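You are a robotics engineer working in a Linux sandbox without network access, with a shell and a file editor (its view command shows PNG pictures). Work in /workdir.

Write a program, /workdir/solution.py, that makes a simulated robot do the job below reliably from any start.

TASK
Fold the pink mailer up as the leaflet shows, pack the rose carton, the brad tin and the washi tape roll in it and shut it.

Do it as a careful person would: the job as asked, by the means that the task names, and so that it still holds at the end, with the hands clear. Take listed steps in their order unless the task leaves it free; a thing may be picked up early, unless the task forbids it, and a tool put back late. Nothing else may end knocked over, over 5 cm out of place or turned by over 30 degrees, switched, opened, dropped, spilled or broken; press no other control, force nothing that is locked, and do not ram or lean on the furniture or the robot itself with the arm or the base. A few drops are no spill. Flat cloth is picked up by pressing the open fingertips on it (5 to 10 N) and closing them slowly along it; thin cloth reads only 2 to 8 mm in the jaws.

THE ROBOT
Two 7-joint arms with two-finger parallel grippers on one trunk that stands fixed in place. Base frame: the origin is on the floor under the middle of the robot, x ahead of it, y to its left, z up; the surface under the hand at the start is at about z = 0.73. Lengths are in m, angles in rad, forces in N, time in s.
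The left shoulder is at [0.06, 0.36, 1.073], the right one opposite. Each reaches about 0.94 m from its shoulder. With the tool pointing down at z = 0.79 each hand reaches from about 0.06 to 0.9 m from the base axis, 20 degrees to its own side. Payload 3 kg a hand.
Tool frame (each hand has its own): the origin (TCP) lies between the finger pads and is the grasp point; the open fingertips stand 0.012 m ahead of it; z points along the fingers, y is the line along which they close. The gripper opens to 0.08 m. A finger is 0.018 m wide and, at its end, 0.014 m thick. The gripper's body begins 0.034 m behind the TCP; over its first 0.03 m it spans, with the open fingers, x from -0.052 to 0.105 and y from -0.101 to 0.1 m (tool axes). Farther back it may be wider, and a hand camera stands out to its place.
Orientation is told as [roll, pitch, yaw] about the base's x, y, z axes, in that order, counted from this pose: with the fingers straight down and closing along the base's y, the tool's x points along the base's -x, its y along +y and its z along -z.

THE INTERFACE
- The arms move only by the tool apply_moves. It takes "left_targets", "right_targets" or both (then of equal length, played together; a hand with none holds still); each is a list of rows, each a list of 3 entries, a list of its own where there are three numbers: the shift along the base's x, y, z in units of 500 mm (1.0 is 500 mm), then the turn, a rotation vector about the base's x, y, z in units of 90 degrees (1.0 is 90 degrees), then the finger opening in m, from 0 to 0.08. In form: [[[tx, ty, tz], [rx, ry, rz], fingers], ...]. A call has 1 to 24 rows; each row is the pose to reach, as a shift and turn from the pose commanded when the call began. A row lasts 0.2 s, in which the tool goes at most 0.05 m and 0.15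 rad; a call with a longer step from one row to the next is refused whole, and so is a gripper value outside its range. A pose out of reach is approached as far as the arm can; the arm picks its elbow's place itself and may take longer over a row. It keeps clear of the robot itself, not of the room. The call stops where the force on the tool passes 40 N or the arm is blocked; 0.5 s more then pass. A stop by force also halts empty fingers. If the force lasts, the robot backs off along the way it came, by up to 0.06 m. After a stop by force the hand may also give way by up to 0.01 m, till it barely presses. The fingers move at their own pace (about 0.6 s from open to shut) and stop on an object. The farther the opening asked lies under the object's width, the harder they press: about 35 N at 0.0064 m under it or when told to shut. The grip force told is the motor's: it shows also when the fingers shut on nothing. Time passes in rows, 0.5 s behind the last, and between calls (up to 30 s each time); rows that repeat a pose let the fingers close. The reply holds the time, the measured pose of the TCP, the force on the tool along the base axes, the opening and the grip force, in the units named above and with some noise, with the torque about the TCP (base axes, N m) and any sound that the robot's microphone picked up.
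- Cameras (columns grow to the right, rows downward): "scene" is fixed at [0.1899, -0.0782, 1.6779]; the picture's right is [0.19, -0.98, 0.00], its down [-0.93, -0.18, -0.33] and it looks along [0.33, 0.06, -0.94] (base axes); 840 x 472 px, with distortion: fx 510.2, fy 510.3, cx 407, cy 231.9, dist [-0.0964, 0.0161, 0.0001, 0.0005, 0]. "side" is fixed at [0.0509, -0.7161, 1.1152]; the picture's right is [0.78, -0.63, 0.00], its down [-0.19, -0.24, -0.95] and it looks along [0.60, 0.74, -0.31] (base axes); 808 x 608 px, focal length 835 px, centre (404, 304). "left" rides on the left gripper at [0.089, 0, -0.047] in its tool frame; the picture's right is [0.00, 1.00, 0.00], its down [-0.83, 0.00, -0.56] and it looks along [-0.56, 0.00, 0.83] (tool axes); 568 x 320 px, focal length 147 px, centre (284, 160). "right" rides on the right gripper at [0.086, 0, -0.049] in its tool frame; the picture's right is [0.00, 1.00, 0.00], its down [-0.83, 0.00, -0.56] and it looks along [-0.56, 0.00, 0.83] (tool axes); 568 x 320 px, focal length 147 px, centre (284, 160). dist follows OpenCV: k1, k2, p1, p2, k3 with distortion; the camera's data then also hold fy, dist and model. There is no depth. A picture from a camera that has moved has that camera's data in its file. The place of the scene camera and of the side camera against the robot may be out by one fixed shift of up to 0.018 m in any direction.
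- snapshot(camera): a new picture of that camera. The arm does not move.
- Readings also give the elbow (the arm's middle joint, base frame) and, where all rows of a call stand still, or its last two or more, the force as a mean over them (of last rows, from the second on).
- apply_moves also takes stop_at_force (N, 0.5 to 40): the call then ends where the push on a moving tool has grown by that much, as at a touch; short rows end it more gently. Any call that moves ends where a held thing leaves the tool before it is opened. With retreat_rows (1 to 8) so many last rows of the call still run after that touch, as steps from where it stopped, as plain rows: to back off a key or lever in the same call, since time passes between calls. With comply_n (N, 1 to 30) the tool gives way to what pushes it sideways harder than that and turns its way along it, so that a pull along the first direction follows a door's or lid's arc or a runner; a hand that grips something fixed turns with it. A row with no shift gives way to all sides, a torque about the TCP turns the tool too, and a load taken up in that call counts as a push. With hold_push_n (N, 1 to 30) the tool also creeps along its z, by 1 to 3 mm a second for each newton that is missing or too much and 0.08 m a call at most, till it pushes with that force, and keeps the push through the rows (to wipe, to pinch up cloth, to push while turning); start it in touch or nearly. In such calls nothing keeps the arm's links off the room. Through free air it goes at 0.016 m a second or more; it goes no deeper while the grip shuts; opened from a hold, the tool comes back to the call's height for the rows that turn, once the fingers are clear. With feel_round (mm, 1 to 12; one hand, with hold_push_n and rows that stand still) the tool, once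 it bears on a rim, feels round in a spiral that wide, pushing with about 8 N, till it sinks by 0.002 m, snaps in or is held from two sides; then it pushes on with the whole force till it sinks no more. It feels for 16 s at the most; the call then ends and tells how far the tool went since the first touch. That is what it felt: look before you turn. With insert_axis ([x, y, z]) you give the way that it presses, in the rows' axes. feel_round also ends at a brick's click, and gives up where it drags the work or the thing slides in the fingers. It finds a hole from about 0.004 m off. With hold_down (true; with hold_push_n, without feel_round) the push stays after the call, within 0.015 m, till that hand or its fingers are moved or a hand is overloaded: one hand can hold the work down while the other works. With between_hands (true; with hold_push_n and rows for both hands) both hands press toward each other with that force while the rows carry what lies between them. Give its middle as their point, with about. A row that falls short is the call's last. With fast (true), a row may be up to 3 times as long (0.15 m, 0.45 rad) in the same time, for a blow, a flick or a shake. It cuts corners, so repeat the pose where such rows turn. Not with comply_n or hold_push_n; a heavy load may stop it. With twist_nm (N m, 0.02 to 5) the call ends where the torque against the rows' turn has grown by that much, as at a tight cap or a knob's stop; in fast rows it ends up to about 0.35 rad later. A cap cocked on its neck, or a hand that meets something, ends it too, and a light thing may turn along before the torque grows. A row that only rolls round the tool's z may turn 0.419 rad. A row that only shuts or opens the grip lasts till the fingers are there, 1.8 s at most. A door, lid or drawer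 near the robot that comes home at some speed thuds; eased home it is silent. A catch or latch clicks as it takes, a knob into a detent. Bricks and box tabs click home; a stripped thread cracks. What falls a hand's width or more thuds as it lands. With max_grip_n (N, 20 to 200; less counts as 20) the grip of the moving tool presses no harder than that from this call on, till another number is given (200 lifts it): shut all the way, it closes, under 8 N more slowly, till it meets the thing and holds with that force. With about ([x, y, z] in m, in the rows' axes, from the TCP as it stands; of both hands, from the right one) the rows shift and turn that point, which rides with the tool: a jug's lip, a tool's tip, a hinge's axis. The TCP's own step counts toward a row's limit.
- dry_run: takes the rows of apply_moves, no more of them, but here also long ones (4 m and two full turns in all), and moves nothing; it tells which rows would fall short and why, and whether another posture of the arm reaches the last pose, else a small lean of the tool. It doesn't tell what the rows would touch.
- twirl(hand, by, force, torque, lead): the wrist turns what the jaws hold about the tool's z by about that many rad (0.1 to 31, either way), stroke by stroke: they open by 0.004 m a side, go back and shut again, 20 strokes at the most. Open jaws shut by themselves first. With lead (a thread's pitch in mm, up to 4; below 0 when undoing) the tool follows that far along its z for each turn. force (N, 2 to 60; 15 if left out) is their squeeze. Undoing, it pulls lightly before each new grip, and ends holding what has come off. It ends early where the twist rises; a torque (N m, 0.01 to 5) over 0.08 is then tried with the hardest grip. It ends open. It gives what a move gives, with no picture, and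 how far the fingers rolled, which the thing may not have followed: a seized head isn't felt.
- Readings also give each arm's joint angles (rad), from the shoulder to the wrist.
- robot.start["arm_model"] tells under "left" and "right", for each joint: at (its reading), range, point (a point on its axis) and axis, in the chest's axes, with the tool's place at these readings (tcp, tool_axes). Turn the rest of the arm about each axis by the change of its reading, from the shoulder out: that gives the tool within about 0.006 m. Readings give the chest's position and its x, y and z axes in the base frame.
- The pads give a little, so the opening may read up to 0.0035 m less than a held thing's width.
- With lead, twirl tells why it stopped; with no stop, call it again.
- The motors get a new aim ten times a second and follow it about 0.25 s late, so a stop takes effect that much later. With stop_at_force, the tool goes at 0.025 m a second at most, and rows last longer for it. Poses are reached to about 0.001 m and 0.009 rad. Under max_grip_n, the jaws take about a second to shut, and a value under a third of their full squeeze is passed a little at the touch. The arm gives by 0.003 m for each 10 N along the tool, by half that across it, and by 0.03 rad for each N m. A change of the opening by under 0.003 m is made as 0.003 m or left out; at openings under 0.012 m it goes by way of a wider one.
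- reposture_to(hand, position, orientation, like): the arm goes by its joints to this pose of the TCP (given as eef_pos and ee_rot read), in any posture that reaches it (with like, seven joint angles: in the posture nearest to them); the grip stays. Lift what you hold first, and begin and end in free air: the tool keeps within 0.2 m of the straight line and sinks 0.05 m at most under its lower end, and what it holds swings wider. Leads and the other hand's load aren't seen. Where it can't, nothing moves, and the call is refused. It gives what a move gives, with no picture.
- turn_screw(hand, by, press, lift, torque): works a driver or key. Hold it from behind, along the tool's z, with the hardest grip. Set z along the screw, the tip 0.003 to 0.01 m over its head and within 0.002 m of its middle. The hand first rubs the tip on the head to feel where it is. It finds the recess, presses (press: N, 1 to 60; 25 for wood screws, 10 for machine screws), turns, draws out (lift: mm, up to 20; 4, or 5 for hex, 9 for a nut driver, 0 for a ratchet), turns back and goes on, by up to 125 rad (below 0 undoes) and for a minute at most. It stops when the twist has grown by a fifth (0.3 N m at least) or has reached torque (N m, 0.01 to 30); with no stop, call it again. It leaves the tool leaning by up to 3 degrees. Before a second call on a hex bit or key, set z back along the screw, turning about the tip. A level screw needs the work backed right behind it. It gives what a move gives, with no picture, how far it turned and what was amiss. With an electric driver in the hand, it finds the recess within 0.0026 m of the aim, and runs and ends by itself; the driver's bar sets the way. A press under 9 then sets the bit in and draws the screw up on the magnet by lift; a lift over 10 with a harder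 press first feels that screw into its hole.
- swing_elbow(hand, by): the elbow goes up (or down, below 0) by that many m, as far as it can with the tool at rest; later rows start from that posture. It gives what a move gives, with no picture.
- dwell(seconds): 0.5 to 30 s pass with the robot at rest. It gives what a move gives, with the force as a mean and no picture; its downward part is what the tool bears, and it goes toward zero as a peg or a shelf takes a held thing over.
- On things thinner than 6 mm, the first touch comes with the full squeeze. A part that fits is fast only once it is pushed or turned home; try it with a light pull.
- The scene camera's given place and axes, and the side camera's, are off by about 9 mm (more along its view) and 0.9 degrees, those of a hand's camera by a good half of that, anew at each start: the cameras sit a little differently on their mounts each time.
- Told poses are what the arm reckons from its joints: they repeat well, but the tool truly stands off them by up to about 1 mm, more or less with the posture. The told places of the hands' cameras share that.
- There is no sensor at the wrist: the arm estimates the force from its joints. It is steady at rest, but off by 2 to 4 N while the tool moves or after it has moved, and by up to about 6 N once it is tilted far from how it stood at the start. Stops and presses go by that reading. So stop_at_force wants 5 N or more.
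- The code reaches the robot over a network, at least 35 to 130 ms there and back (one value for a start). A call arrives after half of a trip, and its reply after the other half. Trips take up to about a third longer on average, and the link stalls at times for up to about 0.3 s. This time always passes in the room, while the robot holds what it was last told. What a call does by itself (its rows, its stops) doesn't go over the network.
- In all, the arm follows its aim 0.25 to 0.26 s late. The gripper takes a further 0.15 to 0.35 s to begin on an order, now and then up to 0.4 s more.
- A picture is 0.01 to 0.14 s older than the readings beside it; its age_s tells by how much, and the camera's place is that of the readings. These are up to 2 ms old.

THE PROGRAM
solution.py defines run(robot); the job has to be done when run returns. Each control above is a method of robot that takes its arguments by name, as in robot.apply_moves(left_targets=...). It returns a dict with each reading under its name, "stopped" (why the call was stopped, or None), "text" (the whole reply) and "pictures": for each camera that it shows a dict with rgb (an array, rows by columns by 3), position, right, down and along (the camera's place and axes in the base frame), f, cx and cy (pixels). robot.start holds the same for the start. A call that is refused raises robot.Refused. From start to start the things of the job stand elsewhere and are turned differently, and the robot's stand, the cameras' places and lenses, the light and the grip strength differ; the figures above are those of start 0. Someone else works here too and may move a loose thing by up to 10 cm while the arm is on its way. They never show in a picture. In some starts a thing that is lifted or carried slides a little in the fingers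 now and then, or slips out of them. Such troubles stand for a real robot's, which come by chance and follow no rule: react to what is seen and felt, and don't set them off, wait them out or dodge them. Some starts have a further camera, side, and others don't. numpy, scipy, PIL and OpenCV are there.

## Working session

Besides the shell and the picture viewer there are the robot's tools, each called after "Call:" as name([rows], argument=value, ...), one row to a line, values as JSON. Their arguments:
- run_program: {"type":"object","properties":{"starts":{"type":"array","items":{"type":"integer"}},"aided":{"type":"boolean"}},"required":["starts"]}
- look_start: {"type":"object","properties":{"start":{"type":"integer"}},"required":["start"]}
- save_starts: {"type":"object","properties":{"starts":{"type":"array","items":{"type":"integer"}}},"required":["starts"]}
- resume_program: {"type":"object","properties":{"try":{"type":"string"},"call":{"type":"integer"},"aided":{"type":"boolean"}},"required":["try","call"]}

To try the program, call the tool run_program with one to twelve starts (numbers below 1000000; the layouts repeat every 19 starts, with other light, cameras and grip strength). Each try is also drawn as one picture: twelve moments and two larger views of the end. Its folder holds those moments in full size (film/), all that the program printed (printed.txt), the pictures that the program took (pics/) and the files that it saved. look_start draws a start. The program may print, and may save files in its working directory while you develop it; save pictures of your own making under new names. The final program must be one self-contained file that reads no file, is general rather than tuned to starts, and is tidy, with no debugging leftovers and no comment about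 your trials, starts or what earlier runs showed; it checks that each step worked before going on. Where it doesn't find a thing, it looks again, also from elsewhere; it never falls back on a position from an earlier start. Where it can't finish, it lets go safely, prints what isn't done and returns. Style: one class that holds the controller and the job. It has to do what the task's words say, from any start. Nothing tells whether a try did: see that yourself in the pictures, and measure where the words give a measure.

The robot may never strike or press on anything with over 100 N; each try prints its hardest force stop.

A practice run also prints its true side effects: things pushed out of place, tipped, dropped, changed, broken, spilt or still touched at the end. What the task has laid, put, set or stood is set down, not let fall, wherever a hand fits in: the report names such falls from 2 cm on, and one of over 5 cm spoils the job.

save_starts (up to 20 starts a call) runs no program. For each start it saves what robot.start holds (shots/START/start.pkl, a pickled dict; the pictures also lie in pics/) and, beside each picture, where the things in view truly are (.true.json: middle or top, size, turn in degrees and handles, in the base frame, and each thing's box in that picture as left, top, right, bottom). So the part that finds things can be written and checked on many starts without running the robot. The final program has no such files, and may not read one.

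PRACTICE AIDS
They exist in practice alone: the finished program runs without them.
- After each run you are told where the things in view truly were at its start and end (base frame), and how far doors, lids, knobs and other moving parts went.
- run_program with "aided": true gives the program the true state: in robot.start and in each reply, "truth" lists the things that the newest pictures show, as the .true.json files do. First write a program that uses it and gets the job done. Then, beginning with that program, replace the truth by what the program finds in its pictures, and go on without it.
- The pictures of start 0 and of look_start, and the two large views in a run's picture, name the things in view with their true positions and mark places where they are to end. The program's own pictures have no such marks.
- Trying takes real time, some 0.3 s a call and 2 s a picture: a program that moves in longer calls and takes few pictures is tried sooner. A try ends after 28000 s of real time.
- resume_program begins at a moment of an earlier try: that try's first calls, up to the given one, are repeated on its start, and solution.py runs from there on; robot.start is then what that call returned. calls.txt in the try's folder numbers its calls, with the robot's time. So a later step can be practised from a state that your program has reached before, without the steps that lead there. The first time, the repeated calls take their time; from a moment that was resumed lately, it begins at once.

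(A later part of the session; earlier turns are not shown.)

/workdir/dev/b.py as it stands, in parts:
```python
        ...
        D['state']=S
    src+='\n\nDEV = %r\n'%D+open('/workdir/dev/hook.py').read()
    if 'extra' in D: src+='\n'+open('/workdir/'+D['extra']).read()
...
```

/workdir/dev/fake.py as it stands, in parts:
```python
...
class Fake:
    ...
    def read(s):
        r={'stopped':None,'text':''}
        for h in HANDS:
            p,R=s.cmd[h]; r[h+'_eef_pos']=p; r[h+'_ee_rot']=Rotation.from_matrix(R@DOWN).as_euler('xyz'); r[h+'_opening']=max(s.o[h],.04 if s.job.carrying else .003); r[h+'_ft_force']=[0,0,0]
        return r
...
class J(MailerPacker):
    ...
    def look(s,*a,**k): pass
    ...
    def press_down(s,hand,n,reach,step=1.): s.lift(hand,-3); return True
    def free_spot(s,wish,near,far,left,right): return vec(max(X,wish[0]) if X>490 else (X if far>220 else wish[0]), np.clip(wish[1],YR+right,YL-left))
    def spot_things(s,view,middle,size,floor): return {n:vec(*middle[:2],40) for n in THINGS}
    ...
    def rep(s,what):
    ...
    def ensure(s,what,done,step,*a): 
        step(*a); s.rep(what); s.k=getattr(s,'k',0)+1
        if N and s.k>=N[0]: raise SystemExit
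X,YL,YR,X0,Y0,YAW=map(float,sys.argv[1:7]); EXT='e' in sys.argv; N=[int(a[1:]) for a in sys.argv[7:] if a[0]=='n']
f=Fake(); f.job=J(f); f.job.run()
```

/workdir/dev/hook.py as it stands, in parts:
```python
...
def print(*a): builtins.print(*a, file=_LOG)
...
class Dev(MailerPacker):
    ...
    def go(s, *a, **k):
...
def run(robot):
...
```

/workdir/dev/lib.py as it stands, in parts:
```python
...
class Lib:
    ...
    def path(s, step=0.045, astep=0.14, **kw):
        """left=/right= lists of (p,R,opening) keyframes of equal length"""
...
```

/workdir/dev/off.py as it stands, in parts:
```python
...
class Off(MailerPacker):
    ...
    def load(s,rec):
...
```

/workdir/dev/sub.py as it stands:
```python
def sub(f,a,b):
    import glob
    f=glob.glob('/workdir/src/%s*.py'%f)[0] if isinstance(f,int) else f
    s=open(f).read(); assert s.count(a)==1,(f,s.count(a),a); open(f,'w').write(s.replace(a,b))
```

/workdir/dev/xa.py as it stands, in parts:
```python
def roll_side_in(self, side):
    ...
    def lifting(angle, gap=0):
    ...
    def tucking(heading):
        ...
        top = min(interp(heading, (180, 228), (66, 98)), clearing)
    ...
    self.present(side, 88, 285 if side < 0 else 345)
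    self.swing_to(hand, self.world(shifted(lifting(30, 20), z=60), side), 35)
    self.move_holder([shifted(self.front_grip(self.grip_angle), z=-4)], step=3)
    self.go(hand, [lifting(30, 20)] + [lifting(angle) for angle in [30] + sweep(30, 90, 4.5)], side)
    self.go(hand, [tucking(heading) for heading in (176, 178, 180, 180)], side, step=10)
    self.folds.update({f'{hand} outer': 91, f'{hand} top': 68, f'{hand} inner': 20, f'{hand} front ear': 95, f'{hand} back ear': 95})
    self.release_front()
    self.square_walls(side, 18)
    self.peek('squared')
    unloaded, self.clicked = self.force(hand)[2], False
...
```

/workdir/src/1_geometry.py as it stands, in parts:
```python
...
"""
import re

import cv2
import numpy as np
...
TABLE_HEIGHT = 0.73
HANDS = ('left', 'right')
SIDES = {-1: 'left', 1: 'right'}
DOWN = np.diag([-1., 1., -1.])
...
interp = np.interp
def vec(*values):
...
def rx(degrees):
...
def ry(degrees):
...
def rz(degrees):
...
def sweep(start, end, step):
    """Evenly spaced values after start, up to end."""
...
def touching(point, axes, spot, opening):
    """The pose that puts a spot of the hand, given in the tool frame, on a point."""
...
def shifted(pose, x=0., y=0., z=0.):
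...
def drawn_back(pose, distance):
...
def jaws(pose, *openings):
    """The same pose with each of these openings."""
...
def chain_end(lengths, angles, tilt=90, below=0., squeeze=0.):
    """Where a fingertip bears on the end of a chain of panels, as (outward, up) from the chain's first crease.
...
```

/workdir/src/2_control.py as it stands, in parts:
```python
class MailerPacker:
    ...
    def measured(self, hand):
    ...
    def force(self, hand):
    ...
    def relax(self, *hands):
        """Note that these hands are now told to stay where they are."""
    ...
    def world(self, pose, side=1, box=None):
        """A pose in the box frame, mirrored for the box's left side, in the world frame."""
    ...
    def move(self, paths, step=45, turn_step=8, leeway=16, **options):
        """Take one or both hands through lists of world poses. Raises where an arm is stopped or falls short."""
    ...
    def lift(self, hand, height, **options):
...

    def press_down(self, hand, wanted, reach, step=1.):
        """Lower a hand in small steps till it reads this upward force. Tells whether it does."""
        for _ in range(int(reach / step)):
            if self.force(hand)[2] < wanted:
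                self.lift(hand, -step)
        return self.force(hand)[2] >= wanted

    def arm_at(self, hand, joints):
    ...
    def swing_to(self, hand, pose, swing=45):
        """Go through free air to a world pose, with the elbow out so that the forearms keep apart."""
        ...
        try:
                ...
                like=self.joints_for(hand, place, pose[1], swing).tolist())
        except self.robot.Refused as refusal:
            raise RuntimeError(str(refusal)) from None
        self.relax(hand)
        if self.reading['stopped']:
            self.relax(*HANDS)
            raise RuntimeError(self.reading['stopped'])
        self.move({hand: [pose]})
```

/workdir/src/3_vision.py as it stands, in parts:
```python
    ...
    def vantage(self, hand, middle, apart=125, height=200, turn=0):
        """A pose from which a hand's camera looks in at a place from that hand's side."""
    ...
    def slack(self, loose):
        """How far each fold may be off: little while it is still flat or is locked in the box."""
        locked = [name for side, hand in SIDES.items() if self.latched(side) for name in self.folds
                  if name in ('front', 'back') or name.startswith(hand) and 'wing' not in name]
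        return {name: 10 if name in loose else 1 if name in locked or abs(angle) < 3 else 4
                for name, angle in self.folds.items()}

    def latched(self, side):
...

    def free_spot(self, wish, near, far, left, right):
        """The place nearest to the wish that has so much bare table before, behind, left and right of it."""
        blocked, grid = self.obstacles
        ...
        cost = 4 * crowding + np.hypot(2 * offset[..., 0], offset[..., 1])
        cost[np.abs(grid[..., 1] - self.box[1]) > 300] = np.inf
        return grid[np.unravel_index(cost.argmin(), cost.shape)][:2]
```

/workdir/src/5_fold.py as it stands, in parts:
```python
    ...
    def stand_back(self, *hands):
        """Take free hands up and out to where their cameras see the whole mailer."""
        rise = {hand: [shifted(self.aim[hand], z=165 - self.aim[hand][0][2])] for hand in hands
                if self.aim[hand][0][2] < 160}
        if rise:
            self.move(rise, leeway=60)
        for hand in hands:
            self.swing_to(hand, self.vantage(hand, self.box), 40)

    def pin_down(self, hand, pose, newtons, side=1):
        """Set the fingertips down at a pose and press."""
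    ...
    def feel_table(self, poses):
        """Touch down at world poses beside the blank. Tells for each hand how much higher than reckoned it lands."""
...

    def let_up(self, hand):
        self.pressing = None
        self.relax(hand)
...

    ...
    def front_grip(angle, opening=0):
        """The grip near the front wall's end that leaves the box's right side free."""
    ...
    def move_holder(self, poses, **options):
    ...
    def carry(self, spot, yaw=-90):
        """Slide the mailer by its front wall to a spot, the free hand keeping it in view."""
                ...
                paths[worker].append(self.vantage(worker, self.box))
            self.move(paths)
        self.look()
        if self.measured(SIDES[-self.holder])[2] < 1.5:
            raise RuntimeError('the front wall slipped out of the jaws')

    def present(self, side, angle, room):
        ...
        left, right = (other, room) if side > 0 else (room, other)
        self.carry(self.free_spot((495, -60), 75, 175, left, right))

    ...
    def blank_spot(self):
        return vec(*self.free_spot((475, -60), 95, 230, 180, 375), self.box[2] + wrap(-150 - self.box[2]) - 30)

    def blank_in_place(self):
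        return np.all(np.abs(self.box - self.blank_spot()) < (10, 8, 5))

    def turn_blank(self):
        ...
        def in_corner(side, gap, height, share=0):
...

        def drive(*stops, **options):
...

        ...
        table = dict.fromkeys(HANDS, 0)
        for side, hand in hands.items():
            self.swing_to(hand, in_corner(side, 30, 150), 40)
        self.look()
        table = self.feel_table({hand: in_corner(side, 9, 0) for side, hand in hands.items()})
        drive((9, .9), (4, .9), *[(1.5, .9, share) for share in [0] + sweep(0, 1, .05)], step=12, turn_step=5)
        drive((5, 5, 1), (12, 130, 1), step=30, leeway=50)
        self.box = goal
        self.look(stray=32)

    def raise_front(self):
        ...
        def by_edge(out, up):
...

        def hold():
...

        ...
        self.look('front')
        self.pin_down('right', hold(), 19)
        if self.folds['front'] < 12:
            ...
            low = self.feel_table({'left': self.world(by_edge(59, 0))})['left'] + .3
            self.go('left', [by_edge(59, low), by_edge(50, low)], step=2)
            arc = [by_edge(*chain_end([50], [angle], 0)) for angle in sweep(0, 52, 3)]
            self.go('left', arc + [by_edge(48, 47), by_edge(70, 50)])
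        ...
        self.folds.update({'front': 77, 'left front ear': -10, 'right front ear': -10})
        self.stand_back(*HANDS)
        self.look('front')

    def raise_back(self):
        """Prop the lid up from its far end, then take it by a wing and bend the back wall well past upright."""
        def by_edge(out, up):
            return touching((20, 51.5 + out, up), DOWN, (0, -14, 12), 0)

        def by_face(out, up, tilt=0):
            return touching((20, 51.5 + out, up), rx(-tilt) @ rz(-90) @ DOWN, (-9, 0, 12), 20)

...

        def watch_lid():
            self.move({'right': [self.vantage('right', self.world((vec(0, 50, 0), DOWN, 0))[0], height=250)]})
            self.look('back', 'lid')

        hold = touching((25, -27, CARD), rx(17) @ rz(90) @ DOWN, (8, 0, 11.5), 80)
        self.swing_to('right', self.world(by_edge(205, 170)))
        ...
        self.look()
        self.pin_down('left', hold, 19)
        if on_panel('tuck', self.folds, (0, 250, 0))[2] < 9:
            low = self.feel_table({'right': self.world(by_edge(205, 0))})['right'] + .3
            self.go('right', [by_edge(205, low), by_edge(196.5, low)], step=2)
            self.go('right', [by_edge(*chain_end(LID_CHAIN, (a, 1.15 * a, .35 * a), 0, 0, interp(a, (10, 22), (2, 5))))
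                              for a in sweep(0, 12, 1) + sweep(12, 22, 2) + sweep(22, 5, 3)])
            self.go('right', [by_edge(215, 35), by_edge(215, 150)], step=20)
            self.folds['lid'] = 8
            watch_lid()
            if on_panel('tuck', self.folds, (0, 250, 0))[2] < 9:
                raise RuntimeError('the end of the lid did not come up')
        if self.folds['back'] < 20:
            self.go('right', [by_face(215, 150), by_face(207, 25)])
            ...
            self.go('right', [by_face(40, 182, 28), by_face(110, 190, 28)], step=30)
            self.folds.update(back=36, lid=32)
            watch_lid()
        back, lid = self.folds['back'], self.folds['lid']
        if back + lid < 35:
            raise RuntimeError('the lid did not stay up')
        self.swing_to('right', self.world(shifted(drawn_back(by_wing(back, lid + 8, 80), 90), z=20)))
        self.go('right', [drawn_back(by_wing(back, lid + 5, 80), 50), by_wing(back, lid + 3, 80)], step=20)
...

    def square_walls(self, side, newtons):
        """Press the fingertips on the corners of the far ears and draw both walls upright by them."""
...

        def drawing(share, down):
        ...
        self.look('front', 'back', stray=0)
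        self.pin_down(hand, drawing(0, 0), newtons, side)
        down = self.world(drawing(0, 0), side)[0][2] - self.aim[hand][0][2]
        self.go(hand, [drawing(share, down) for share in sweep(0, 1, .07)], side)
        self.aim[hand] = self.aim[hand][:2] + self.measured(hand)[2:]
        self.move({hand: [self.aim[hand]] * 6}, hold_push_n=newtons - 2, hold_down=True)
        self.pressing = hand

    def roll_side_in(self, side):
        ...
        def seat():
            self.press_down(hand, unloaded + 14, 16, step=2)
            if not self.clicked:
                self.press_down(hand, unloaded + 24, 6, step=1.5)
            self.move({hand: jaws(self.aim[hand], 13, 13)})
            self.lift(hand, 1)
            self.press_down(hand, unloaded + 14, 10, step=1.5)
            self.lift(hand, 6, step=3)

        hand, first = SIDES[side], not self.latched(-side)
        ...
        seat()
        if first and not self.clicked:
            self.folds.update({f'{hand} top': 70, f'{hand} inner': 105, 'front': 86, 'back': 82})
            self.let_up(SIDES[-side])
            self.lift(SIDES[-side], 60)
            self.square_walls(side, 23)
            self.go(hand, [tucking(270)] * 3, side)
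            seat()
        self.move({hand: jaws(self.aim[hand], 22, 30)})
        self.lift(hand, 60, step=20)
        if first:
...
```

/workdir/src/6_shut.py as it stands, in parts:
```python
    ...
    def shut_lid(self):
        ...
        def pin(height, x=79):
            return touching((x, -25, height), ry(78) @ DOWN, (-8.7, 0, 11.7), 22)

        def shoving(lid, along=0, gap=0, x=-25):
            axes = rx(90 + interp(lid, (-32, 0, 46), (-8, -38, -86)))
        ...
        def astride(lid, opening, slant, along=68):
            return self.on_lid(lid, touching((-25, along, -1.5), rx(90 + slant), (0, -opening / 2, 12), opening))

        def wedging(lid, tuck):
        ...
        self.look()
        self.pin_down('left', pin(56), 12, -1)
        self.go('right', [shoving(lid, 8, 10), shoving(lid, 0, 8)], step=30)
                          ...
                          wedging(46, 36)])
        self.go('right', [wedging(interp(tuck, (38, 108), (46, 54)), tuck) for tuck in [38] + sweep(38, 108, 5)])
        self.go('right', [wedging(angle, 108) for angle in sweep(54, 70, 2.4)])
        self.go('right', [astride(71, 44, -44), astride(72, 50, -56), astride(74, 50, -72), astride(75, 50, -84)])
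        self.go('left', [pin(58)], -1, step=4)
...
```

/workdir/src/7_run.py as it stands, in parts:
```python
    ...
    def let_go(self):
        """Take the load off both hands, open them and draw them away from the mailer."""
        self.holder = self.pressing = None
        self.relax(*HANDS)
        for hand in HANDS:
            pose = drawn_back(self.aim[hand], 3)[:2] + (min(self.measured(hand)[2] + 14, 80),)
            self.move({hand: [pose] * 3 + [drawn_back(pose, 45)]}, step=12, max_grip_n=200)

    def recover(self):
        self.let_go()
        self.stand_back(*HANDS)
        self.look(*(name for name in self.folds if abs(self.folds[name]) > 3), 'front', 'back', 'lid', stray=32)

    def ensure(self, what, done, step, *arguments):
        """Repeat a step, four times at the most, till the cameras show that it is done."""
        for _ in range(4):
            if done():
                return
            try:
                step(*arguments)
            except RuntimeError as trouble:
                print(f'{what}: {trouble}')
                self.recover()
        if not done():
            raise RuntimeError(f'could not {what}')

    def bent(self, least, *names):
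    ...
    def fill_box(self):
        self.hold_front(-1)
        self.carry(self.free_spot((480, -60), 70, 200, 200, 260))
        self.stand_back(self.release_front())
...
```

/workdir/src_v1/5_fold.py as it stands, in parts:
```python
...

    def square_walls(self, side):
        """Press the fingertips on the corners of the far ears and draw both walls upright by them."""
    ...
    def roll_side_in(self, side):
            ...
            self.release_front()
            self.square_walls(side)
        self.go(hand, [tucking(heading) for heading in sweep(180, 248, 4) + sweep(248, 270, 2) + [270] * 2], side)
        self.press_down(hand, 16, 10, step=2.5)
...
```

```bash
cd /workdir; cp -r src src_v2; cat > /tmp/ed.py <<'EOF'
import sys; sys.path.insert(0,'/workdir/dev')
from sub import sub
# ---- control
sub(2,'''    def press_down(self, hand, wanted, reach, step=1.):
        """Lower a hand in small steps till it reads this upward force. Tells whether it does."""
        for _ in range(int(reach / step)):
            if self.force(hand)[2] < wanted:
                self.lift(hand, -step)
        return self.force(hand)[2] >= wanted
''','''    def creep(self, hand, step, wanted, count):
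        """Repeat a small step till the hand reads this force against it. Tells whether it does."""
        against = -step / np.linalg.norm(step)
        for _ in range(count):
            if self.force(hand) @ against < wanted:
                self.move({hand: [shifted(self.aim[hand], *step)]})
        return self.force(hand) @ against >= wanted

    def press_down(self, hand, wanted, reach, step=1.):
        return self.creep(hand, vec(0, 0, -step), wanted, int(reach / step))
''')
sub(2,'''        except self.robot.Refused as refusal:
            raise RuntimeError(str(refusal)) from None
        self.relax(hand)
        if self.reading['stopped']:
            self.relax(*HANDS)
            raise RuntimeError(self.reading['stopped'])
        self.move({hand: [pose]})
''','''        except self.robot.Refused:
            self.move({hand: [pose]}, step=30)
            return
        self.relax(hand)
        if self.reading['stopped']:
            self.relax(*HANDS)
            raise RuntimeError(self.reading['stopped'])
        self.move({hand: [pose]})
''')
# ---- free spot
sub(3,'''    def free_spot(self, wish, near, far, left, right):
        """The place nearest to the wish that has so much bare table before, behind, left and right of it."""''',
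'''    def free_spot(self, wish, near, far, left, right, nearest=440):
        """The place closest to the wish that has so much bare table before, behind, left and right of it."""''')
sub(3,'''        cost[np.abs(grid[..., 1] - self.box[1]) > 300] = np.inf
''','''        cost[(np.abs(grid[..., 1] - self.box[1]) > 300) | (grid[..., 0] < nearest)] = np.inf
''')
# ---- shared moves
sub(5,'''        rise = {hand: [shifted(self.aim[hand], z=165 - self.aim[hand][0][2])] for hand in hands
                if self.aim[hand][0][2] < 160}
        if rise:
            self.move(rise, leeway=60)
        for hand in hands:
            self.swing_to(hand, self.vantage(hand, self.box), 40)
''','''        low = {hand: self.aim[hand] for hand in hands if self.aim[hand][0][2] < 160}
        if low:
            self.move({hand: [shifted(pose, x=max(380 - pose[0][0], 0), z=165 - pose[0][2])]
                       for hand, pose in low.items()}, leeway=100)
        for hand in hands:
            self.swing_to(hand, self.vantage(hand, (max(self.box[0], 400), self.box[1])), 40)
''')
sub(5,'''    def let_up(self, hand):
''','''    def meet_edge(self, hand, pose, way):
        """Creep along the table against the card's edge, expected at a pose, and correct the box's place by it."""
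        way = rz(self.box[2]) @ way
        goal = self.world(pose)
        self.move({hand: [shifted(goal, *(-distance * way)) for distance in (7, 5, 4)]}, step=2)
        if not self.creep(hand, .5 * way, 8 - self.force(hand) @ way, 18):
            raise RuntimeError('the finger did not meet the edge of the card')
        self.box[:2] += (self.aim[hand][0] - goal[0])[:2]

    def let_up(self, hand):
''')
sub(5,'''            self.move(paths)
        self.look()
        if self.measured(SIDES[-self.holder])[2] < 1.5:
''','''            self.move(paths)
        self.move_holder([shifted(self.front_grip(self.grip_angle), z=-3)], step=2)
        self.look()
        if self.measured(SIDES[-self.holder])[2] < 1.5:
''')
sub(5,"self.carry(self.free_spot((495, -60), 75, 175, left, right))","self.carry(self.free_spot((495, -60), 75, 110, left, right, nearest=490))")
# ---- turning
sub(5,"self.free_spot((475, -60), 95, 230, 180, 375)","self.free_spot((485, -60), 95, 230, 180, 375)")
sub(5,"< (10, 8, 5))","< (15, 10, 7))")
sub(5,'''        for side, hand in hands.items():
            self.swing_to(hand, in_corner(side, 30, 150), 40)
        self.look()
        table = self.feel_table({hand: in_corner(side, 9, 0) for side, hand in hands.items()})
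        drive((9, .9), (4, .9), *[(1.5, .9, share) for share in [0] + sweep(0, 1, .05)], step=12, turn_step=5)
        drive((5, 5, 1), (12, 130, 1), step=30, leeway=50)
        self.box = goal
        self.look(stray=32)
''','''        self.stand_back(*HANDS)
        drive((9, 75), leeway=60)
        self.look()
        table = self.feel_table({hand: in_corner(side, 9, 0) for side, hand in hands.items()})
        drive((9, 1.3), (4, 1.3), *[(1.5, 1.3, share) for share in [0] + sweep(0, 1, .05)], step=9, turn_step=4)
        drive((5, 5, 1), (7, 30, 1), step=20)
        self.box = goal
        self.stand_back(*HANDS)
        self.look(stray=32)
''')
# ---- friction lifts
sub(5,"self.pin_down('right', hold(), 19)","self.pin_down('right', hold(), 17)")
sub(5,"            self.go('left', [by_edge(59, low), by_edge(50, low)], step=2)\n","            self.meet_edge('left', by_edge(50.5, low), vec(0, 1, 0))\n")
sub(5,"chain_end([50], [angle], 0))","chain_end([50.5], [angle], 0))")
sub(5,"self.pin_down('left', hold, 19)","self.pin_down('left', hold, 17)")
sub(5,"            self.go('right', [by_edge(205, low), by_edge(196.5, low)], step=2)\n","            self.meet_edge('right', by_edge(196.6, low), vec(0, -1, 0))\n")
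sub(5,'''        def watch_lid():
            self.move({'right': [self.vantage('right', self.world((vec(0, 50, 0), DOWN, 0))[0], height=250)]})
            self.look('back', 'lid')

''','')
sub(5,'''            self.folds['lid'] = 8
            watch_lid()
''','''            self.folds['lid'] = 8
            self.move({'right': [self.vantage('right', self.world((vec(0, 70, 0), DOWN, 0))[0])]})
            self.look('lid')
''')
sub(5,'''            self.folds.update(back=36, lid=32)
            watch_lid()
''','''            self.folds.update(back=31, lid=18)
''')
sub(5,'''        if back + lid < 35:
            raise RuntimeError('the lid did not stay up')
''','')
sub(5,"if self.folds['back'] < 20:","if self.folds['back'] < 20 or self.folds['back'] + self.folds['lid'] < 35:")
# ---- latch
sub(5,'''        self.go(hand, [drawing(share, down) for share in sweep(0, 1, .07)], side)
        self.aim[hand] = self.aim[hand][:2] + self.measured(hand)[2:]
        self.move({hand: [self.aim[hand]] * 6}, hold_push_n=newtons - 2, hold_down=True)
''','''        self.go(hand, [drawing(share, down) for share in sweep(0, 1, .07)], side)
        self.move({hand: jaws(self.aim[hand], *[self.aim[hand][2] + 3] * 7)}, hold_push_n=16, hold_down=True)
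''')
sub(5,"def square_walls(self, side, newtons):","def square_walls(self, side):")
sub(5,"self.pin_down(hand, drawing(0, 0), newtons, side)","self.pin_down(hand, drawing(0, 0), 18, side)")
sub(5,"            self.square_walls(side, 18)\n","            self.square_walls(side)\n")
sub(5,'''            self.press_down(hand, unloaded + 14, 16, step=2)
            if not self.clicked:
                self.press_down(hand, unloaded + 24, 6, step=1.5)
            self.move({hand: jaws(self.aim[hand], 13, 13)})
            self.lift(hand, 1)
            self.press_down(hand, unloaded + 14, 10, step=1.5)
            self.lift(hand, 6, step=3)
''','''            """Press with the palm. The jaws only guide the wall: if they gripped it, they would bear the push."""
            for _ in range(26):
                push = self.force(hand)[2] - unloaded
                if push > (19 if self.clicked else 28):
                    break
                if not self.clicked and (self.measured(hand)[2] > 11.2 or self.reading[f'{hand}_grasp_force'] > 10):
                    self.lift(hand, max(push, 0) / 3)
                    self.move({hand: jaws(self.aim[hand], 15, 15, 10.4, 10.4, 10.4)})
                else:
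                    self.lift(hand, -2 if push < 8 else -1)
            self.lift(hand, 8, step=3)
''')
sub(5,'''        if first and not self.clicked:
            self.folds.update({f'{hand} top': 70, f'{hand} inner': 105, 'front': 86, 'back': 82})
            self.let_up(SIDES[-side])
            self.lift(SIDES[-side], 60)
            self.square_walls(side, 23)
            self.go(hand, [tucking(270)] * 3, side)
            seat()
        self.move({hand: jaws(self.aim[hand], 22, 30)})
''','''        self.move({hand: jaws(self.aim[hand], 22, 30, 30 if self.clicked else 55)})
''')
sub(5,'''        self.swing_to(hand, self.world(shifted(lifting(30, 20), z=60), side), 35)
        self.move_holder([shifted(self.front_grip(self.grip_angle), z=-4)], step=3)
        self.go(hand, [lifting(30, 20)] + [lifting(angle) for angle in [30] + sweep(30, 90, 4.5)], side)
        self.go(hand, [tucking(heading) for heading in (176, 178, 180, 180)], side, step=10)
''','''        if sum(self.folds[f'{hand} {part}'] for part in ('outer', 'top', 'inner')) < 100:
            self.swing_to(hand, self.world(shifted(lifting(30, 20), z=60), side), 35)
            self.go(hand, [lifting(30, 20)] + [lifting(angle) for angle in [30] + sweep(30, 90, 4.5)], side)
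        else:
            self.swing_to(hand, self.world(shifted(tucking(176), x=60, z=100), side), 35)
            self.go(hand, [shifted(tucking(176), x=x, z=z) for x, z in ((55, 10), (30, 10), (10, 6))], side, step=15)
        self.go(hand, [tucking(heading) for heading in (176, 178, 180, 180)], side, step=10)
''')
# ---- shutting
sub(6,"return touching((x, -25, height), ry(78) @ DOWN, (-8.7, 0, 11.7), 22)","return touching((x, -17, height), ry(78) @ DOWN, (-8.7, 0, 11.7), 38)")
sub(6,"def shoving(lid, along=0, gap=0, x=-25):","def shoving(lid, along=0, gap=0, x=-45):")
sub(6,"touching((-25, along, -1.5), rx(90 + slant)","touching((-45, along, -1.5), rx(90 + slant)")
sub(6,"self.pin_down('left', pin(56), 12, -1)","self.pin_down('left', pin(56), 15, -1)")
sub(6,'''        self.go('right', [wedging(interp(tuck, (38, 108), (46, 54)), tuck) for tuck in [38] + sweep(38, 108, 5)])
        self.go('right', [wedging(angle, 108) for angle in sweep(54, 70, 2.4)])
''','''        self.go('right', [wedging(interp(tuck, (38, 116), (46, 54)), tuck) for tuck in [38] + sweep(38, 116, 5)])
        self.go('right', [wedging(angle, interp(angle, (65, 70), (116, 108))) for angle in sweep(54, 70, 1.8)])
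''')
sub(6,"self.carry(self.free_spot((480, -60), 70, 200, 200, 260))","",) if False else None
# ---- recovery
sub(7,'''        self.holder = self.pressing = None
        self.relax(*HANDS)
        for hand in HANDS:
            pose = drawn_back(self.aim[hand], 3)[:2] + (min(self.measured(hand)[2] + 14, 80),)
            self.move({hand: [pose] * 3 + [drawn_back(pose, 45)]}, step=12, max_grip_n=200)

    def recover(self):
        self.let_go()
        self.stand_back(*HANDS)
        self.look(*(name for name in self.folds if abs(self.folds[name]) > 3), 'front', 'back', 'lid', stray=32)

    def ensure(self, what, done, step, *arguments):
        """Repeat a step, four times at the most, till the cameras show that it is done."""
        for _ in range(4):
            if done():
                return
            try:
                step(*arguments)
            except RuntimeError as trouble:
                print(f'{what}: {trouble}')
                self.recover()
        if not done():
            raise RuntimeError(f'could not {what}')
''','''        last = self.pressing or (self.holder and SIDES[-self.holder])
        self.holder = self.pressing = None
        self.relax(*HANDS)
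        for hand in sorted(HANDS, key=lambda hand: hand == last):
            pose = drawn_back(self.aim[hand], 3)[:2] + (min(self.measured(hand)[2] + 36, 80),)
            with suppress(RuntimeError):
                self.move({hand: [pose] * 4 + [drawn_back(pose, 50)]}, step=10, leeway=100, max_grip_n=200)

    def recover(self):
        self.let_go()
        self.stand_back(*HANDS)
        creased = {name for name, angle in self.folds.items() if abs(angle) > 3} | {'front', 'back', 'lid'}
        self.look(*(name for name in self.folds if name in creased and not self.fixed(name)), stray=32)

    def ensure(self, what, done, step, *arguments):
        """Repeat a step till the cameras show that it is done."""
        upset = False
        for _ in range(ATTEMPTS):
            try:
                if upset:
                    self.recover()
                    upset = False
                if not done():
                    step(*arguments)
                if done():
                    return
            except RuntimeError as trouble:
                print(f'{what}: {trouble}')
                upset = True
        raise RuntimeError(f'could not {what}')
''')
sub(3,'''        locked = [name for side, hand in SIDES.items() if self.latched(side) for name in self.folds
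                  if name in ('front', 'back') or name.startswith(hand) and 'wing' not in name]
        return {name: 10 if name in loose else 1 if name in locked or abs(angle) < 3 else 4
                for name, angle in self.folds.items()}
''','''        return {name: 10 if name in loose else 1 if self.fixed(name) or abs(angle) < 3 else 4
                for name, angle in self.folds.items()}

    def fixed(self, name):
        """Whether a latched side holds this fold square."""
        return any(name in ('front', 'back') or name.startswith(SIDES[side]) and 'wing' not in name
                   for side in self.locked)
''')
sub(1,"import re\n","import re\nfrom contextlib import suppress\n")
sub(1,"HANDS = ('left', 'right')\n","ATTEMPTS = 6\nHANDS = ('left', 'right')\n")
sub(7,"self.free_spot((480, -60), 70, 200, 200, 260)","self.free_spot((480, -60), 70, 185, 200, 260, nearest=465)")
f='/workdir/dev/fake.py'
sub(f,"def free_spot(s,wish,near,far,left,right):","def meet_edge(s,hand,pose,way): s.go(hand,[pose])\n    def free_spot(s,wish,near,far,left,right,nearest=0):")
sub(f,"step(*a); s.rep(what)","step(*a)\n        while 'turn' in what and not done(): step(*a)\n        s.rep(what)")
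sub(f,"r[h+'_ft_force']=[0,0,0]","r[h+'_ft_force']=[0,0,30*(s.job.clicked and p[2]<.752)]; r[h+'_grasp_force']=0")
sub(f,"r={'stopped':None,'text':''}","r={'stopped':None,'text':'click'}")
EOF
python3 /tmp/ed.py && python3 dev/b.py final && python3 - <<'EOF'
import json,glob,subprocess
for n in range(19):
    t=json.load(open(glob.glob('/workdir/shots/%d/pics/*scene*true.json'%n)[0]))
    t=t if isinstance(t,list) else t.get('things',t)
    b=[x for x in t if x['name']=='pink mailer'][0]; c=b['centre']; yaw=b['yaw']; yaw-=360*(yaw>90)
    X=max(485,c[0]*1000-40) if c[0]>.5 else (450 if n in (2,10,13,16) else 485)
    yb=c[1]*1000
    o=subprocess.run(['python3','/workdir/dev/fake.py',str(X),str(min(yb+230,150)),'-700',str(c[0]*1000),str(yb),str(yaw),'n1'],capture_output=True,text=True)
    print(n,[round(v*1000) for v in c[:2]],yaw,'\n'.join(l[:150] for l in o.stdout.split('\n') if l and not l.startswith('find')),o.stderr[-300:])
EOF
```

```text
0 [452, -186] -123.0       ! j4 right 0.07   | 
turn the blank             t= 43 [ 485. -136. -180.] (0.15, 'right', 4) arm 126 hand 99 err 0 
      ! j4 right 0.15 turn_blank:852 > stand_back:720  | self.move({hand: [shifted(pose, x=max(380 - pose[0][0], 0), z=165 - pose[0][2])] 
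1 [561, -198] -61.0 turn the blank             t= 70 [ 521. -148. -180.] (0.19, 'right', 4) arm 114 hand 99 err 0  
2 [393, -12] -97.0       ! j4 right 0.06   | 
      ! j4 left 0.13   | 
      ! j3 right 0.02   | 
turn the blank             t= 71 [ 450.  -60. -180.] (0.19, 'right', 4) arm 111 hand 94 err 0  
3 [376, -173] -69.0       ! j4 right -0.15   | 
turn the blank             t= 77 [ 485. -123. -180.] (0.16, 'right', 4) arm 126 hand 99 err 0  
4 [571, -229] -227.0 turn the blank             t= 43 [ 531. -179. -180.] (0.57, 'right', 2) arm 105 hand 99 err 0  
5 [463, -127] -36.0       ! j4 right 0.11   | 
turn the blank             t= 80 [ 485.  -77. -180.] (0.26, 'right', 4) arm 100 hand 99 err 0  
6 [463, -129] -77.0       ! j4 right 0.11   | 
turn the blank             t= 70 [ 485.  -79. -180.] (0.25, 'right', 4) arm 124 hand 99 err 0  
7 [542, -197] -74.0 turn the blank             t= 70 [ 502. -147. -180.] (0.17, 'right', 4) arm 131 hand 99 err 0  
8 [420, -230] -39.0       ! j4 right -0.01   | 
turn the blank             t= 80 [ 485. -180. -180.] (0.08, 'right', 4) arm 96 hand 99 err 0 
      ! j4 right 0.08 turn_blank:852 > stand_back:720  | self.move({hand: [shifted(pose, x=max(380 - pose[0][0], 0), z=165 - pose[0][2])] 
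9 [523, -247] -114.0 turn the blank             t= 47 [ 485. -197. -180.] (0.07, 'right', 4) arm 124 hand 99 err 0 
      ! j4 right 0.07 turn_blank:852 > stand_back:720  | self.move({hand: [shifted(pose, x=max(380 - pose[0][0], 0), z=165 - pose[0][2])]
      ! j4 right 0.15 turn_blank:852 > stand_back:723  | self.swing_to(hand, self.vantage(hand, (max(self.box[0], 400), self.box[1])), 40 
10 [334, -61] -78.0       ! j4 right -0.18   | 
      ! j4 left 0.11   | 
turn the blank             t= 75 [ 450.  -60. -180.] (0.12, 'right', 4) arm 111 hand 94 err 0 
      ! j4 right 0.12 turn_blank:846 > drive:836  | self.move({hand: [in_corner(side, *stop) for stop in stops] for side, hand in ha 
11 [486, -184] -206.0 turn the blank             t= 43 [ 485. -134. -180.] (0.45, 'right', 4) arm 99 hand 99 err 0  
12 [421, -175] -114.0       ! j4 right -0.02   | 
turn the blank             t= 47 [ 485. -125. -180.] (0.16, 'right', 4) arm 125 hand 99 err 0  
13 [475, -59] -173.0 turn the blank             t= 44 [ 450.  -60. -180.] (0.18, 'right', 4) arm 113 hand 94 err 0  
14 [479, -140] -40.0 turn the blank             t= 79 [ 485.  -90. -180.] (0.23, 'right', 4) arm 101 hand 99 err 0  
15 [501, -248] -101.0 turn the blank             t= 47 [ 485. -198. -180.] (0.06, 'right', 4) arm 124 hand 99 err 0 
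      ! j4 right 0.06 turn_blank:852 > stand_back:720  | self.move({hand: [shifted(pose, x=max(380 - pose[0][0], 0), z=165 - pose[0][2])]
      ! j4 right 0.15 turn_blank:852 > stand_back:723  | self.swing_to(hand, self.vantage(hand, (max(self.box[0], 400), self.box[1])), 40 
16 [371, -12] -91.0       ! j4 right 0.00   | 
      ! j4 left 0.08   | 
      ! j3 right -0.03   | 
turn the blank             t= 71 [ 450.  -60. -180.] (0.17, 'left', 4) arm 111 hand 94 err 0  
17 [426, -82] -173.0       ! j4 right 0.04   | 
turn the blank             t= 44 [ 485.  -60. -180.] (-0.49, 'right', 3) arm 38 hand 99 err 0 
      ! j4 right 0.02 turn_blank:846 > drive:836  | self.move({hand: [in_corner(side, *stop) for stop in stops] for side, hand in ha
      ! j4 right 0.05 turn_blank:848 > feel_table:734  | self.move({hand: settling(pose, 1.2) for hand, pose in poses.items()}, step=30)
      ! j3 right -0.49 turn_blank:848 > feel_table:734  | self.move({hand: settling(pose, 1.2) for hand, pose in poses.items()}, step=30)
      ! j3 right -0.46 turn_blank:849 > drive:836  | self.move({hand: [in_corner(side, *stop) for stop in stops] for side, hand in ha
      ! j3 right -0.04 turn_blank:850 > drive:836  | self.move({hand: [in_corner(side, *stop) for stop in stops] for side, hand in ha
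      ! arm 38.19 turn_blank:852 > stand_back:720  | self.move({hand: [shifted(pose, x=max(380 - pose[0][0], 0), z=165 - pose[0][2])]
      ! arm 38.19 turn_blank:852 > stand_back:723  | self.swing_to(hand, self.vantage(hand, (max(self.box[0], 400), self.box[1])), 40 
18 [526, -192] -74.0 turn the blank             t= 70 [ 486. -142. -180.] (0.14, 'right', 4) arm 126 hand 99 err 0 
      ! j4 right 0.14 turn_blank:852 > stand_back:720  | self.move({hand: [shifted(pose, x=max(380 - pose[0][0], 0), z=165 - pose[0][2])] 
```

```bash
cd /workdir; python3 dev/b.py aided override fine peek=shut_lid,roll_side_in,square_walls trace=meet_edge,raise_front,raise_back,seat,turn_blank,shut_lid
```

```text
(no output)
```

Call:
run_program(starts=[4,7,9,10,16,17,6,8,11,14], aided=true)

```text
start 4: the program ran to its end; ended at 1021 s after 908 calls; force stops 3, the hardest at 42 N; side effects: none; picture: runs/065_start4/film.png
truly, at the start (base frame, m): pink mailer middle [0.571, -0.229, 0.731], turned 133.0 degrees; rose carton middle [0.667, 0.041, 0.746], turned 173.0 degrees; pink mailer inside top [0.568, -0.231, 0.733], turned 133.0 degrees; brad tin middle [0.687, 0.129, 0.746], turned 167.0 degrees; washi tape roll middle [0.706, 0.217, 0.746], turned 167.0 degrees; small project board middle [0.687, 0.129, 0.733], turned 167.0 degrees; pink mailer back wall middle [0.514, -0.282, 0.731], turned to -0.0 degrees (shut 90.0, open 0.0); pink mailer left back ear middle [0.586, -0.356, 0.731], turned to 0.0 degrees (shut 90.0, open 0.0); pink mailer left lid wing middle [0.521, -0.401, 0.731], turned to 0.0 degrees (shut 90.0, open 0.0); pink mailer lid middle [0.459, -0.335, 0.731], turned to -0.0 degrees (shut 90.0, open 0.0); pink mailer left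 outer wall middle [0.647, -0.309, 0.731], turned to -0.0 degrees (shut 90.0, open 0.0); pink mailer left wall top middle [0.667, -0.33, 0.731], turned to -0.0 degrees (shut 90.0, open 0.0); pink mailer left inner wall middle [0.687, -0.352, 0.731], turned to -0.0 degrees (shut 90.0, open 0.0); pink mailer right back ear middle [0.445, -0.207, 0.731], turned to 0.0 degrees (shut 90.0, open 0.0); pink mailer tuck flap middle [0.406, -0.384, 0.731], turned to -0.0 degrees (shut 90.0, open 0.0); pink mailer right lid wing middle [0.396, -0.269, 0.731], turned to 0.0 degrees (shut 90.0, open 0.0)
truly, at the end (base frame, m): pink mailer middle [0.5, -0.063, 0.731], turned -90.0 degrees; rose carton middle [0.667, 0.041, 0.746], turned 173.0 degrees; pink mailer inside top [0.504, -0.063, 0.733], turned -90.0 degrees; brad tin middle [0.687, 0.129, 0.746], turned 167.0 degrees; washi tape roll middle [0.706, 0.217, 0.746], turned 167.0 degrees; pink mailer right wall top middle [0.5, -0.143, 0.785], turned to 90.4 degrees (shut 90.0, open 0.0); pink mailer right front ear middle [0.47, -0.143, 0.757], turned to 89.4 degrees (shut 90.0, open 0.0); pink mailer right inner wall middle [0.5, -0.14, 0.759], turned to 88.8 degrees (shut 90.0, open 0.0); pink mailer right outer wall middle [0.5, -0.147, 0.758], turned to 89.4 degrees (shut 90.0, open 0.0); pink mailer left front ear middle [0.47, 0.018, 0.757], turned to 86.4 degrees (shut 90.0, open 0.0); pink mailer front wall middle [0.448, -0.063, 0.758], turned to 88.4 degrees (shut 90.0, open 0.0); pink mailer right back ear middle [0.529, -0.143, 0.757], turned to 89.4 degrees (shut 90.0, open 0.0); pink mailer left back ear middle [0.529, 0.019, 0.757], turned to 82.9 degrees (shut 90.0, open 0.0); pink mailer left lid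 wing middle [0.589, 0.028, 0.819], turned to -1.5 degrees (shut 90.0, open 0.0); pink mailer left outer wall middle [0.5, 0.046, 0.737], turned to 12.1 degrees (shut 90.0, open 0.0); pink mailer left wall top middle [0.5, 0.075, 0.743], turned to 0.1 degrees (shut 90.0, open 0.0)
truly, parts that move: pink mailer back wall turns from 90 (shut) to 0 (open) degrees: -0 at the start, -0 to 150.2 on the way, 89 at the end; pink mailer left back ear turns from 90 (shut) to 0 (open) degrees: 0 at the start, -30 to 112 on the way, 82.9 at the end; pink mailer left lid wing turns from 90 (shut) to 0 (open) degrees: 0 at the start, -7.5 to 11.4 on the way, -1.5 at the end; pink mailer lid turns from 90 (shut) to 0 (open) degrees: -0 at the start, -66.5 to 39.4 on the way, -45.9 at the end; pink mailer left outer wall turns from 90 (shut) to 0 (open) degrees: -0 at the start, -0 to 59.1 on the way, 12.1 at the end; pink mailer left wall top turns from 90 (shut) to 0 (open) degrees: -0 at the start, -0.6 to 7.7 on the way, 0.1 at the end; pink mailer left inner wall turns from 90 (shut) to 0 (open) degrees: -0 at the start, -0.3 to 6.7 on the way, -0 at the end; pink mailer right back ear turns from 90 (shut) to 0 (open) degrees: 0 at the start, -15.4 to 113.1 on the way, 89.4 at the end
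Not done: could not roll the left wall in

start 7: the program ran to its end; ended at 739 s after 597 calls; force stops 3, the hardest at 41 N; side effects: none; picture: runs/065_start7/film.png
truly, at the start (base frame, m): pink mailer middle [0.542, -0.197, 0.731], turned -74.0 degrees; rose carton middle [0.576, 0.264, 0.746], turned 51.0 degrees; pink mailer inside top [0.545, -0.196, 0.733], turned -74.0 degrees; brad tin middle [0.64, 0.201, 0.746], turned 45.0 degrees; washi tape roll middle [0.704, 0.137, 0.746], turned 45.0 degrees; pink mailer right back ear middle [0.644, -0.274, 0.731], turned to 0.0 degrees (shut 90.0, open 0.0); pink mailer right outer wall middle [0.572, -0.303, 0.731], turned to -0.0 degrees (shut 90.0, open 0.0); pink mailer back wall middle [0.617, -0.175, 0.731], turned to -0.0 degrees (shut 90.0, open 0.0); pink mailer right wall top middle [0.58, -0.331, 0.731], turned to -0.0 degrees (shut 90.0, open 0.0); pink mailer right lid wing middle [0.716, -0.242, 0.731], turned to 0.0 degrees (shut 90.0, open 0.0); pink mailer right inner wall middle [0.588, -0.359, 0.731], turned to -0.0 degrees (shut 90.0, open 0.0); small project board middle [0.64, 0.201, 0.733], turned 45.0 degrees; pink mailer lid middle [0.69, -0.154, 0.731], turned to -0.0 degrees (shut 90.0, open 0.0); pink mailer right front ear middle [0.496, -0.317, 0.731], turned to -0.0 degrees (shut 90.0, open 0.0); pink mailer front wall middle [0.467, -0.219, 0.731], turned to 0.0 degrees (shut 90.0, open 0.0); pink mailer left back ear middle [0.587, -0.078, 0.731], turned to 0.0 degrees (shut 90.0, open 0.0)
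truly, at the end (base frame, m): pink mailer middle [0.505, -0.081, 0.758], turned -102.0 degrees; rose carton middle [0.576, 0.264, 0.746], turned 51.0 degrees; pink mailer inside top [0.509, -0.082, 0.757], turned -102.0 degrees; brad tin middle [0.64, 0.201, 0.746], turned 45.0 degrees; washi tape roll middle [0.704, 0.137, 0.746], turned 45.0 degrees; pink mailer left front ear middle [0.504, 0.003, 0.807], turned to 83.4 degrees (shut 90.0, open 0.0); pink mailer front wall middle [0.465, -0.073, 0.81], turned to 66.2 degrees (shut 90.0, open 0.0); pink mailer left outer wall middle [0.531, 0.025, 0.764], turned to 16.2 degrees (shut 90.0, open 0.0); pink mailer left wall top middle [0.541, 0.052, 0.771], turned to 0.9 degrees (shut 90.0, open 0.0); pink mailer left inner wall middle [0.552, 0.078, 0.779], turned to 1.0 degrees (shut 90.0, open 0.0); pink mailer left back ear middle [0.573, -0.011, 0.764], turned to 82.8 degrees (shut 90.0, open 0.0); pink mailer right front ear middle [0.47, -0.158, 0.807], turned to 84.0 degrees (shut 90.0, open 0.0); pink mailer right wall top middle [0.504, -0.199, 0.796], turned to 51.3 degrees (shut 90.0, open 0.0); pink mailer right inner wall middle [0.515, -0.175, 0.805], turned to 61.5 degrees (shut 90.0, open 0.0); pink mailer back wall middle [0.57, -0.095, 0.746], turned to 65.9 degrees (shut 90.0, open 0.0); pink mailer right outer wall middle [0.495, -0.181, 0.776], turned to 51.8 degrees (shut 90.0, open 0.0)
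truly, parts that move: pink mailer right back ear turns from 90 (shut) to 0 (open) degrees: 0 at the start, -15.6 to 111.6 on the way, 82.2 at the end; pink mailer right outer wall turns from 90 (shut) to 0 (open) degrees: -0 at the start, -0 to 90.6 on the way, 51.8 at the end; pink mailer back wall turns from 90 (shut) to 0 (open) degrees: -0 at the start, -0 to 150.5 on the way, 65.9 at the end; pink mailer right wall top turns from 90 (shut) to 0 (open) degrees: -0 at the start, -0 to 98.2 on the way, 51.3 at the end; pink mailer right lid wing turns from 90 (shut) to 0 (open) degrees: 0 at the start, 0 to 0.1 on the way, 0.1 at the end; pink mailer right inner wall turns from 90 (shut) to 0 (open) degrees: -0 at the start, -0 to 110.5 on the way, 61.5 at the end; pink mailer lid turns from 90 (shut) to 0 (open) degrees: -0 at the start, -67.7 to 43.3 on the way, -47.6 at the end; pink mailer right front ear turns from 90 (shut) to 0 (open) degrees: -0 at the start, -27.4 to 112.9 on the way, 84 at the end
Not done: could not roll the right wall in

start 9: the program ran to its end; ended at 1210 s after 919 calls; force stops 0; side effects: none; picture: runs/065_start9/film.png
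truly, at the start (base frame, m): pink mailer middle [0.523, -0.247, 0.731], turned -114.0 degrees; rose carton middle [0.543, 0.024, 0.746], turned -174.0 degrees; pink mailer inside top [0.527, -0.249, 0.733], turned -114.0 degrees; brad tin middle [0.544, 0.114, 0.746], turned 180.0 degrees; washi tape roll middle [0.544, 0.204, 0.746], turned 180.0 degrees; pink mailer right outer wall middle [0.478, -0.347, 0.731], turned to -0.0 degrees (shut 90.0, open 0.0); small project board middle [0.544, 0.114, 0.733], turned 180.0 degrees; pink mailer right wall top middle [0.466, -0.375, 0.731], turned to -0.0 degrees (shut 90.0, open 0.0); pink mailer right front ear middle [0.412, -0.309, 0.731], turned to -0.0 degrees (shut 90.0, open 0.0); pink mailer right inner wall middle [0.454, -0.401, 0.731], turned to -0.0 degrees (shut 90.0, open 0.0); pink mailer right back ear middle [0.551, -0.372, 0.731], turned to 0.0 degrees (shut 90.0, open 0.0); pink mailer front wall middle [0.452, -0.215, 0.731], turned to 0.0 degrees (shut 90.0, open 0.0); pink mailer back wall middle [0.595, -0.279, 0.731], turned to -0.0 degrees (shut 90.0, open 0.0); pink mailer right lid wing middle [0.628, -0.393, 0.731], turned to 0.0 degrees (shut 90.0, open 0.0); pink mailer lid middle [0.664, -0.31, 0.731], turned to -0.0 degrees (shut 90.0, open 0.0); pink mailer left outer wall middle [0.568, -0.147, 0.731], turned to -0.0 degrees (shut 90.0, open 0.0)
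truly, at the end (base frame, m): pink mailer middle [0.499, -0.209, 0.731], turned -94.0 degrees; rose carton middle [0.543, 0.024, 0.746], turned -174.0 degrees; pink mailer inside top [0.503, -0.209, 0.733], turned -94.0 degrees; brad tin middle [0.544, 0.114, 0.746], turned 180.0 degrees; washi tape roll middle [0.544, 0.204, 0.746], turned 180.0 degrees; pink mailer right inner wall middle [0.492, -0.31, 0.796], turned to 77.6 degrees (shut 90.0, open 0.0); pink mailer right wall top middle [0.49, -0.327, 0.776], turned to 7.6 degrees (shut 90.0, open 0.0); pink mailer right front ear middle [0.458, -0.287, 0.761], turned to 87.3 degrees (shut 90.0, open 0.0); pink mailer right back ear middle [0.526, -0.294, 0.76], turned to 83.2 degrees (shut 90.0, open 0.0); pink mailer right outer wall middle [0.492, -0.309, 0.752], turned to 51.3 degrees (shut 90.0, open 0.0); pink mailer right lid wing middle [0.594, -0.308, 0.811], turned to 0.0 degrees (shut 90.0, open 0.0); pink mailer front wall middle [0.442, -0.205, 0.757], turned to 77.5 degrees (shut 90.0, open 0.0); pink mailer lid middle [0.601, -0.217, 0.81], turned to -49.4 degrees (shut 90.0, open 0.0); pink mailer back wall middle [0.555, -0.213, 0.758], turned to 81.3 degrees (shut 90.0, open 0.0); pink mailer tuck flap middle [0.662, -0.221, 0.849], turned to 1.0 degrees (shut 90.0, open 0.0); pink mailer left front ear middle [0.47, -0.126, 0.761], turned to 86.8 degrees (shut 90.0, open 0.0)
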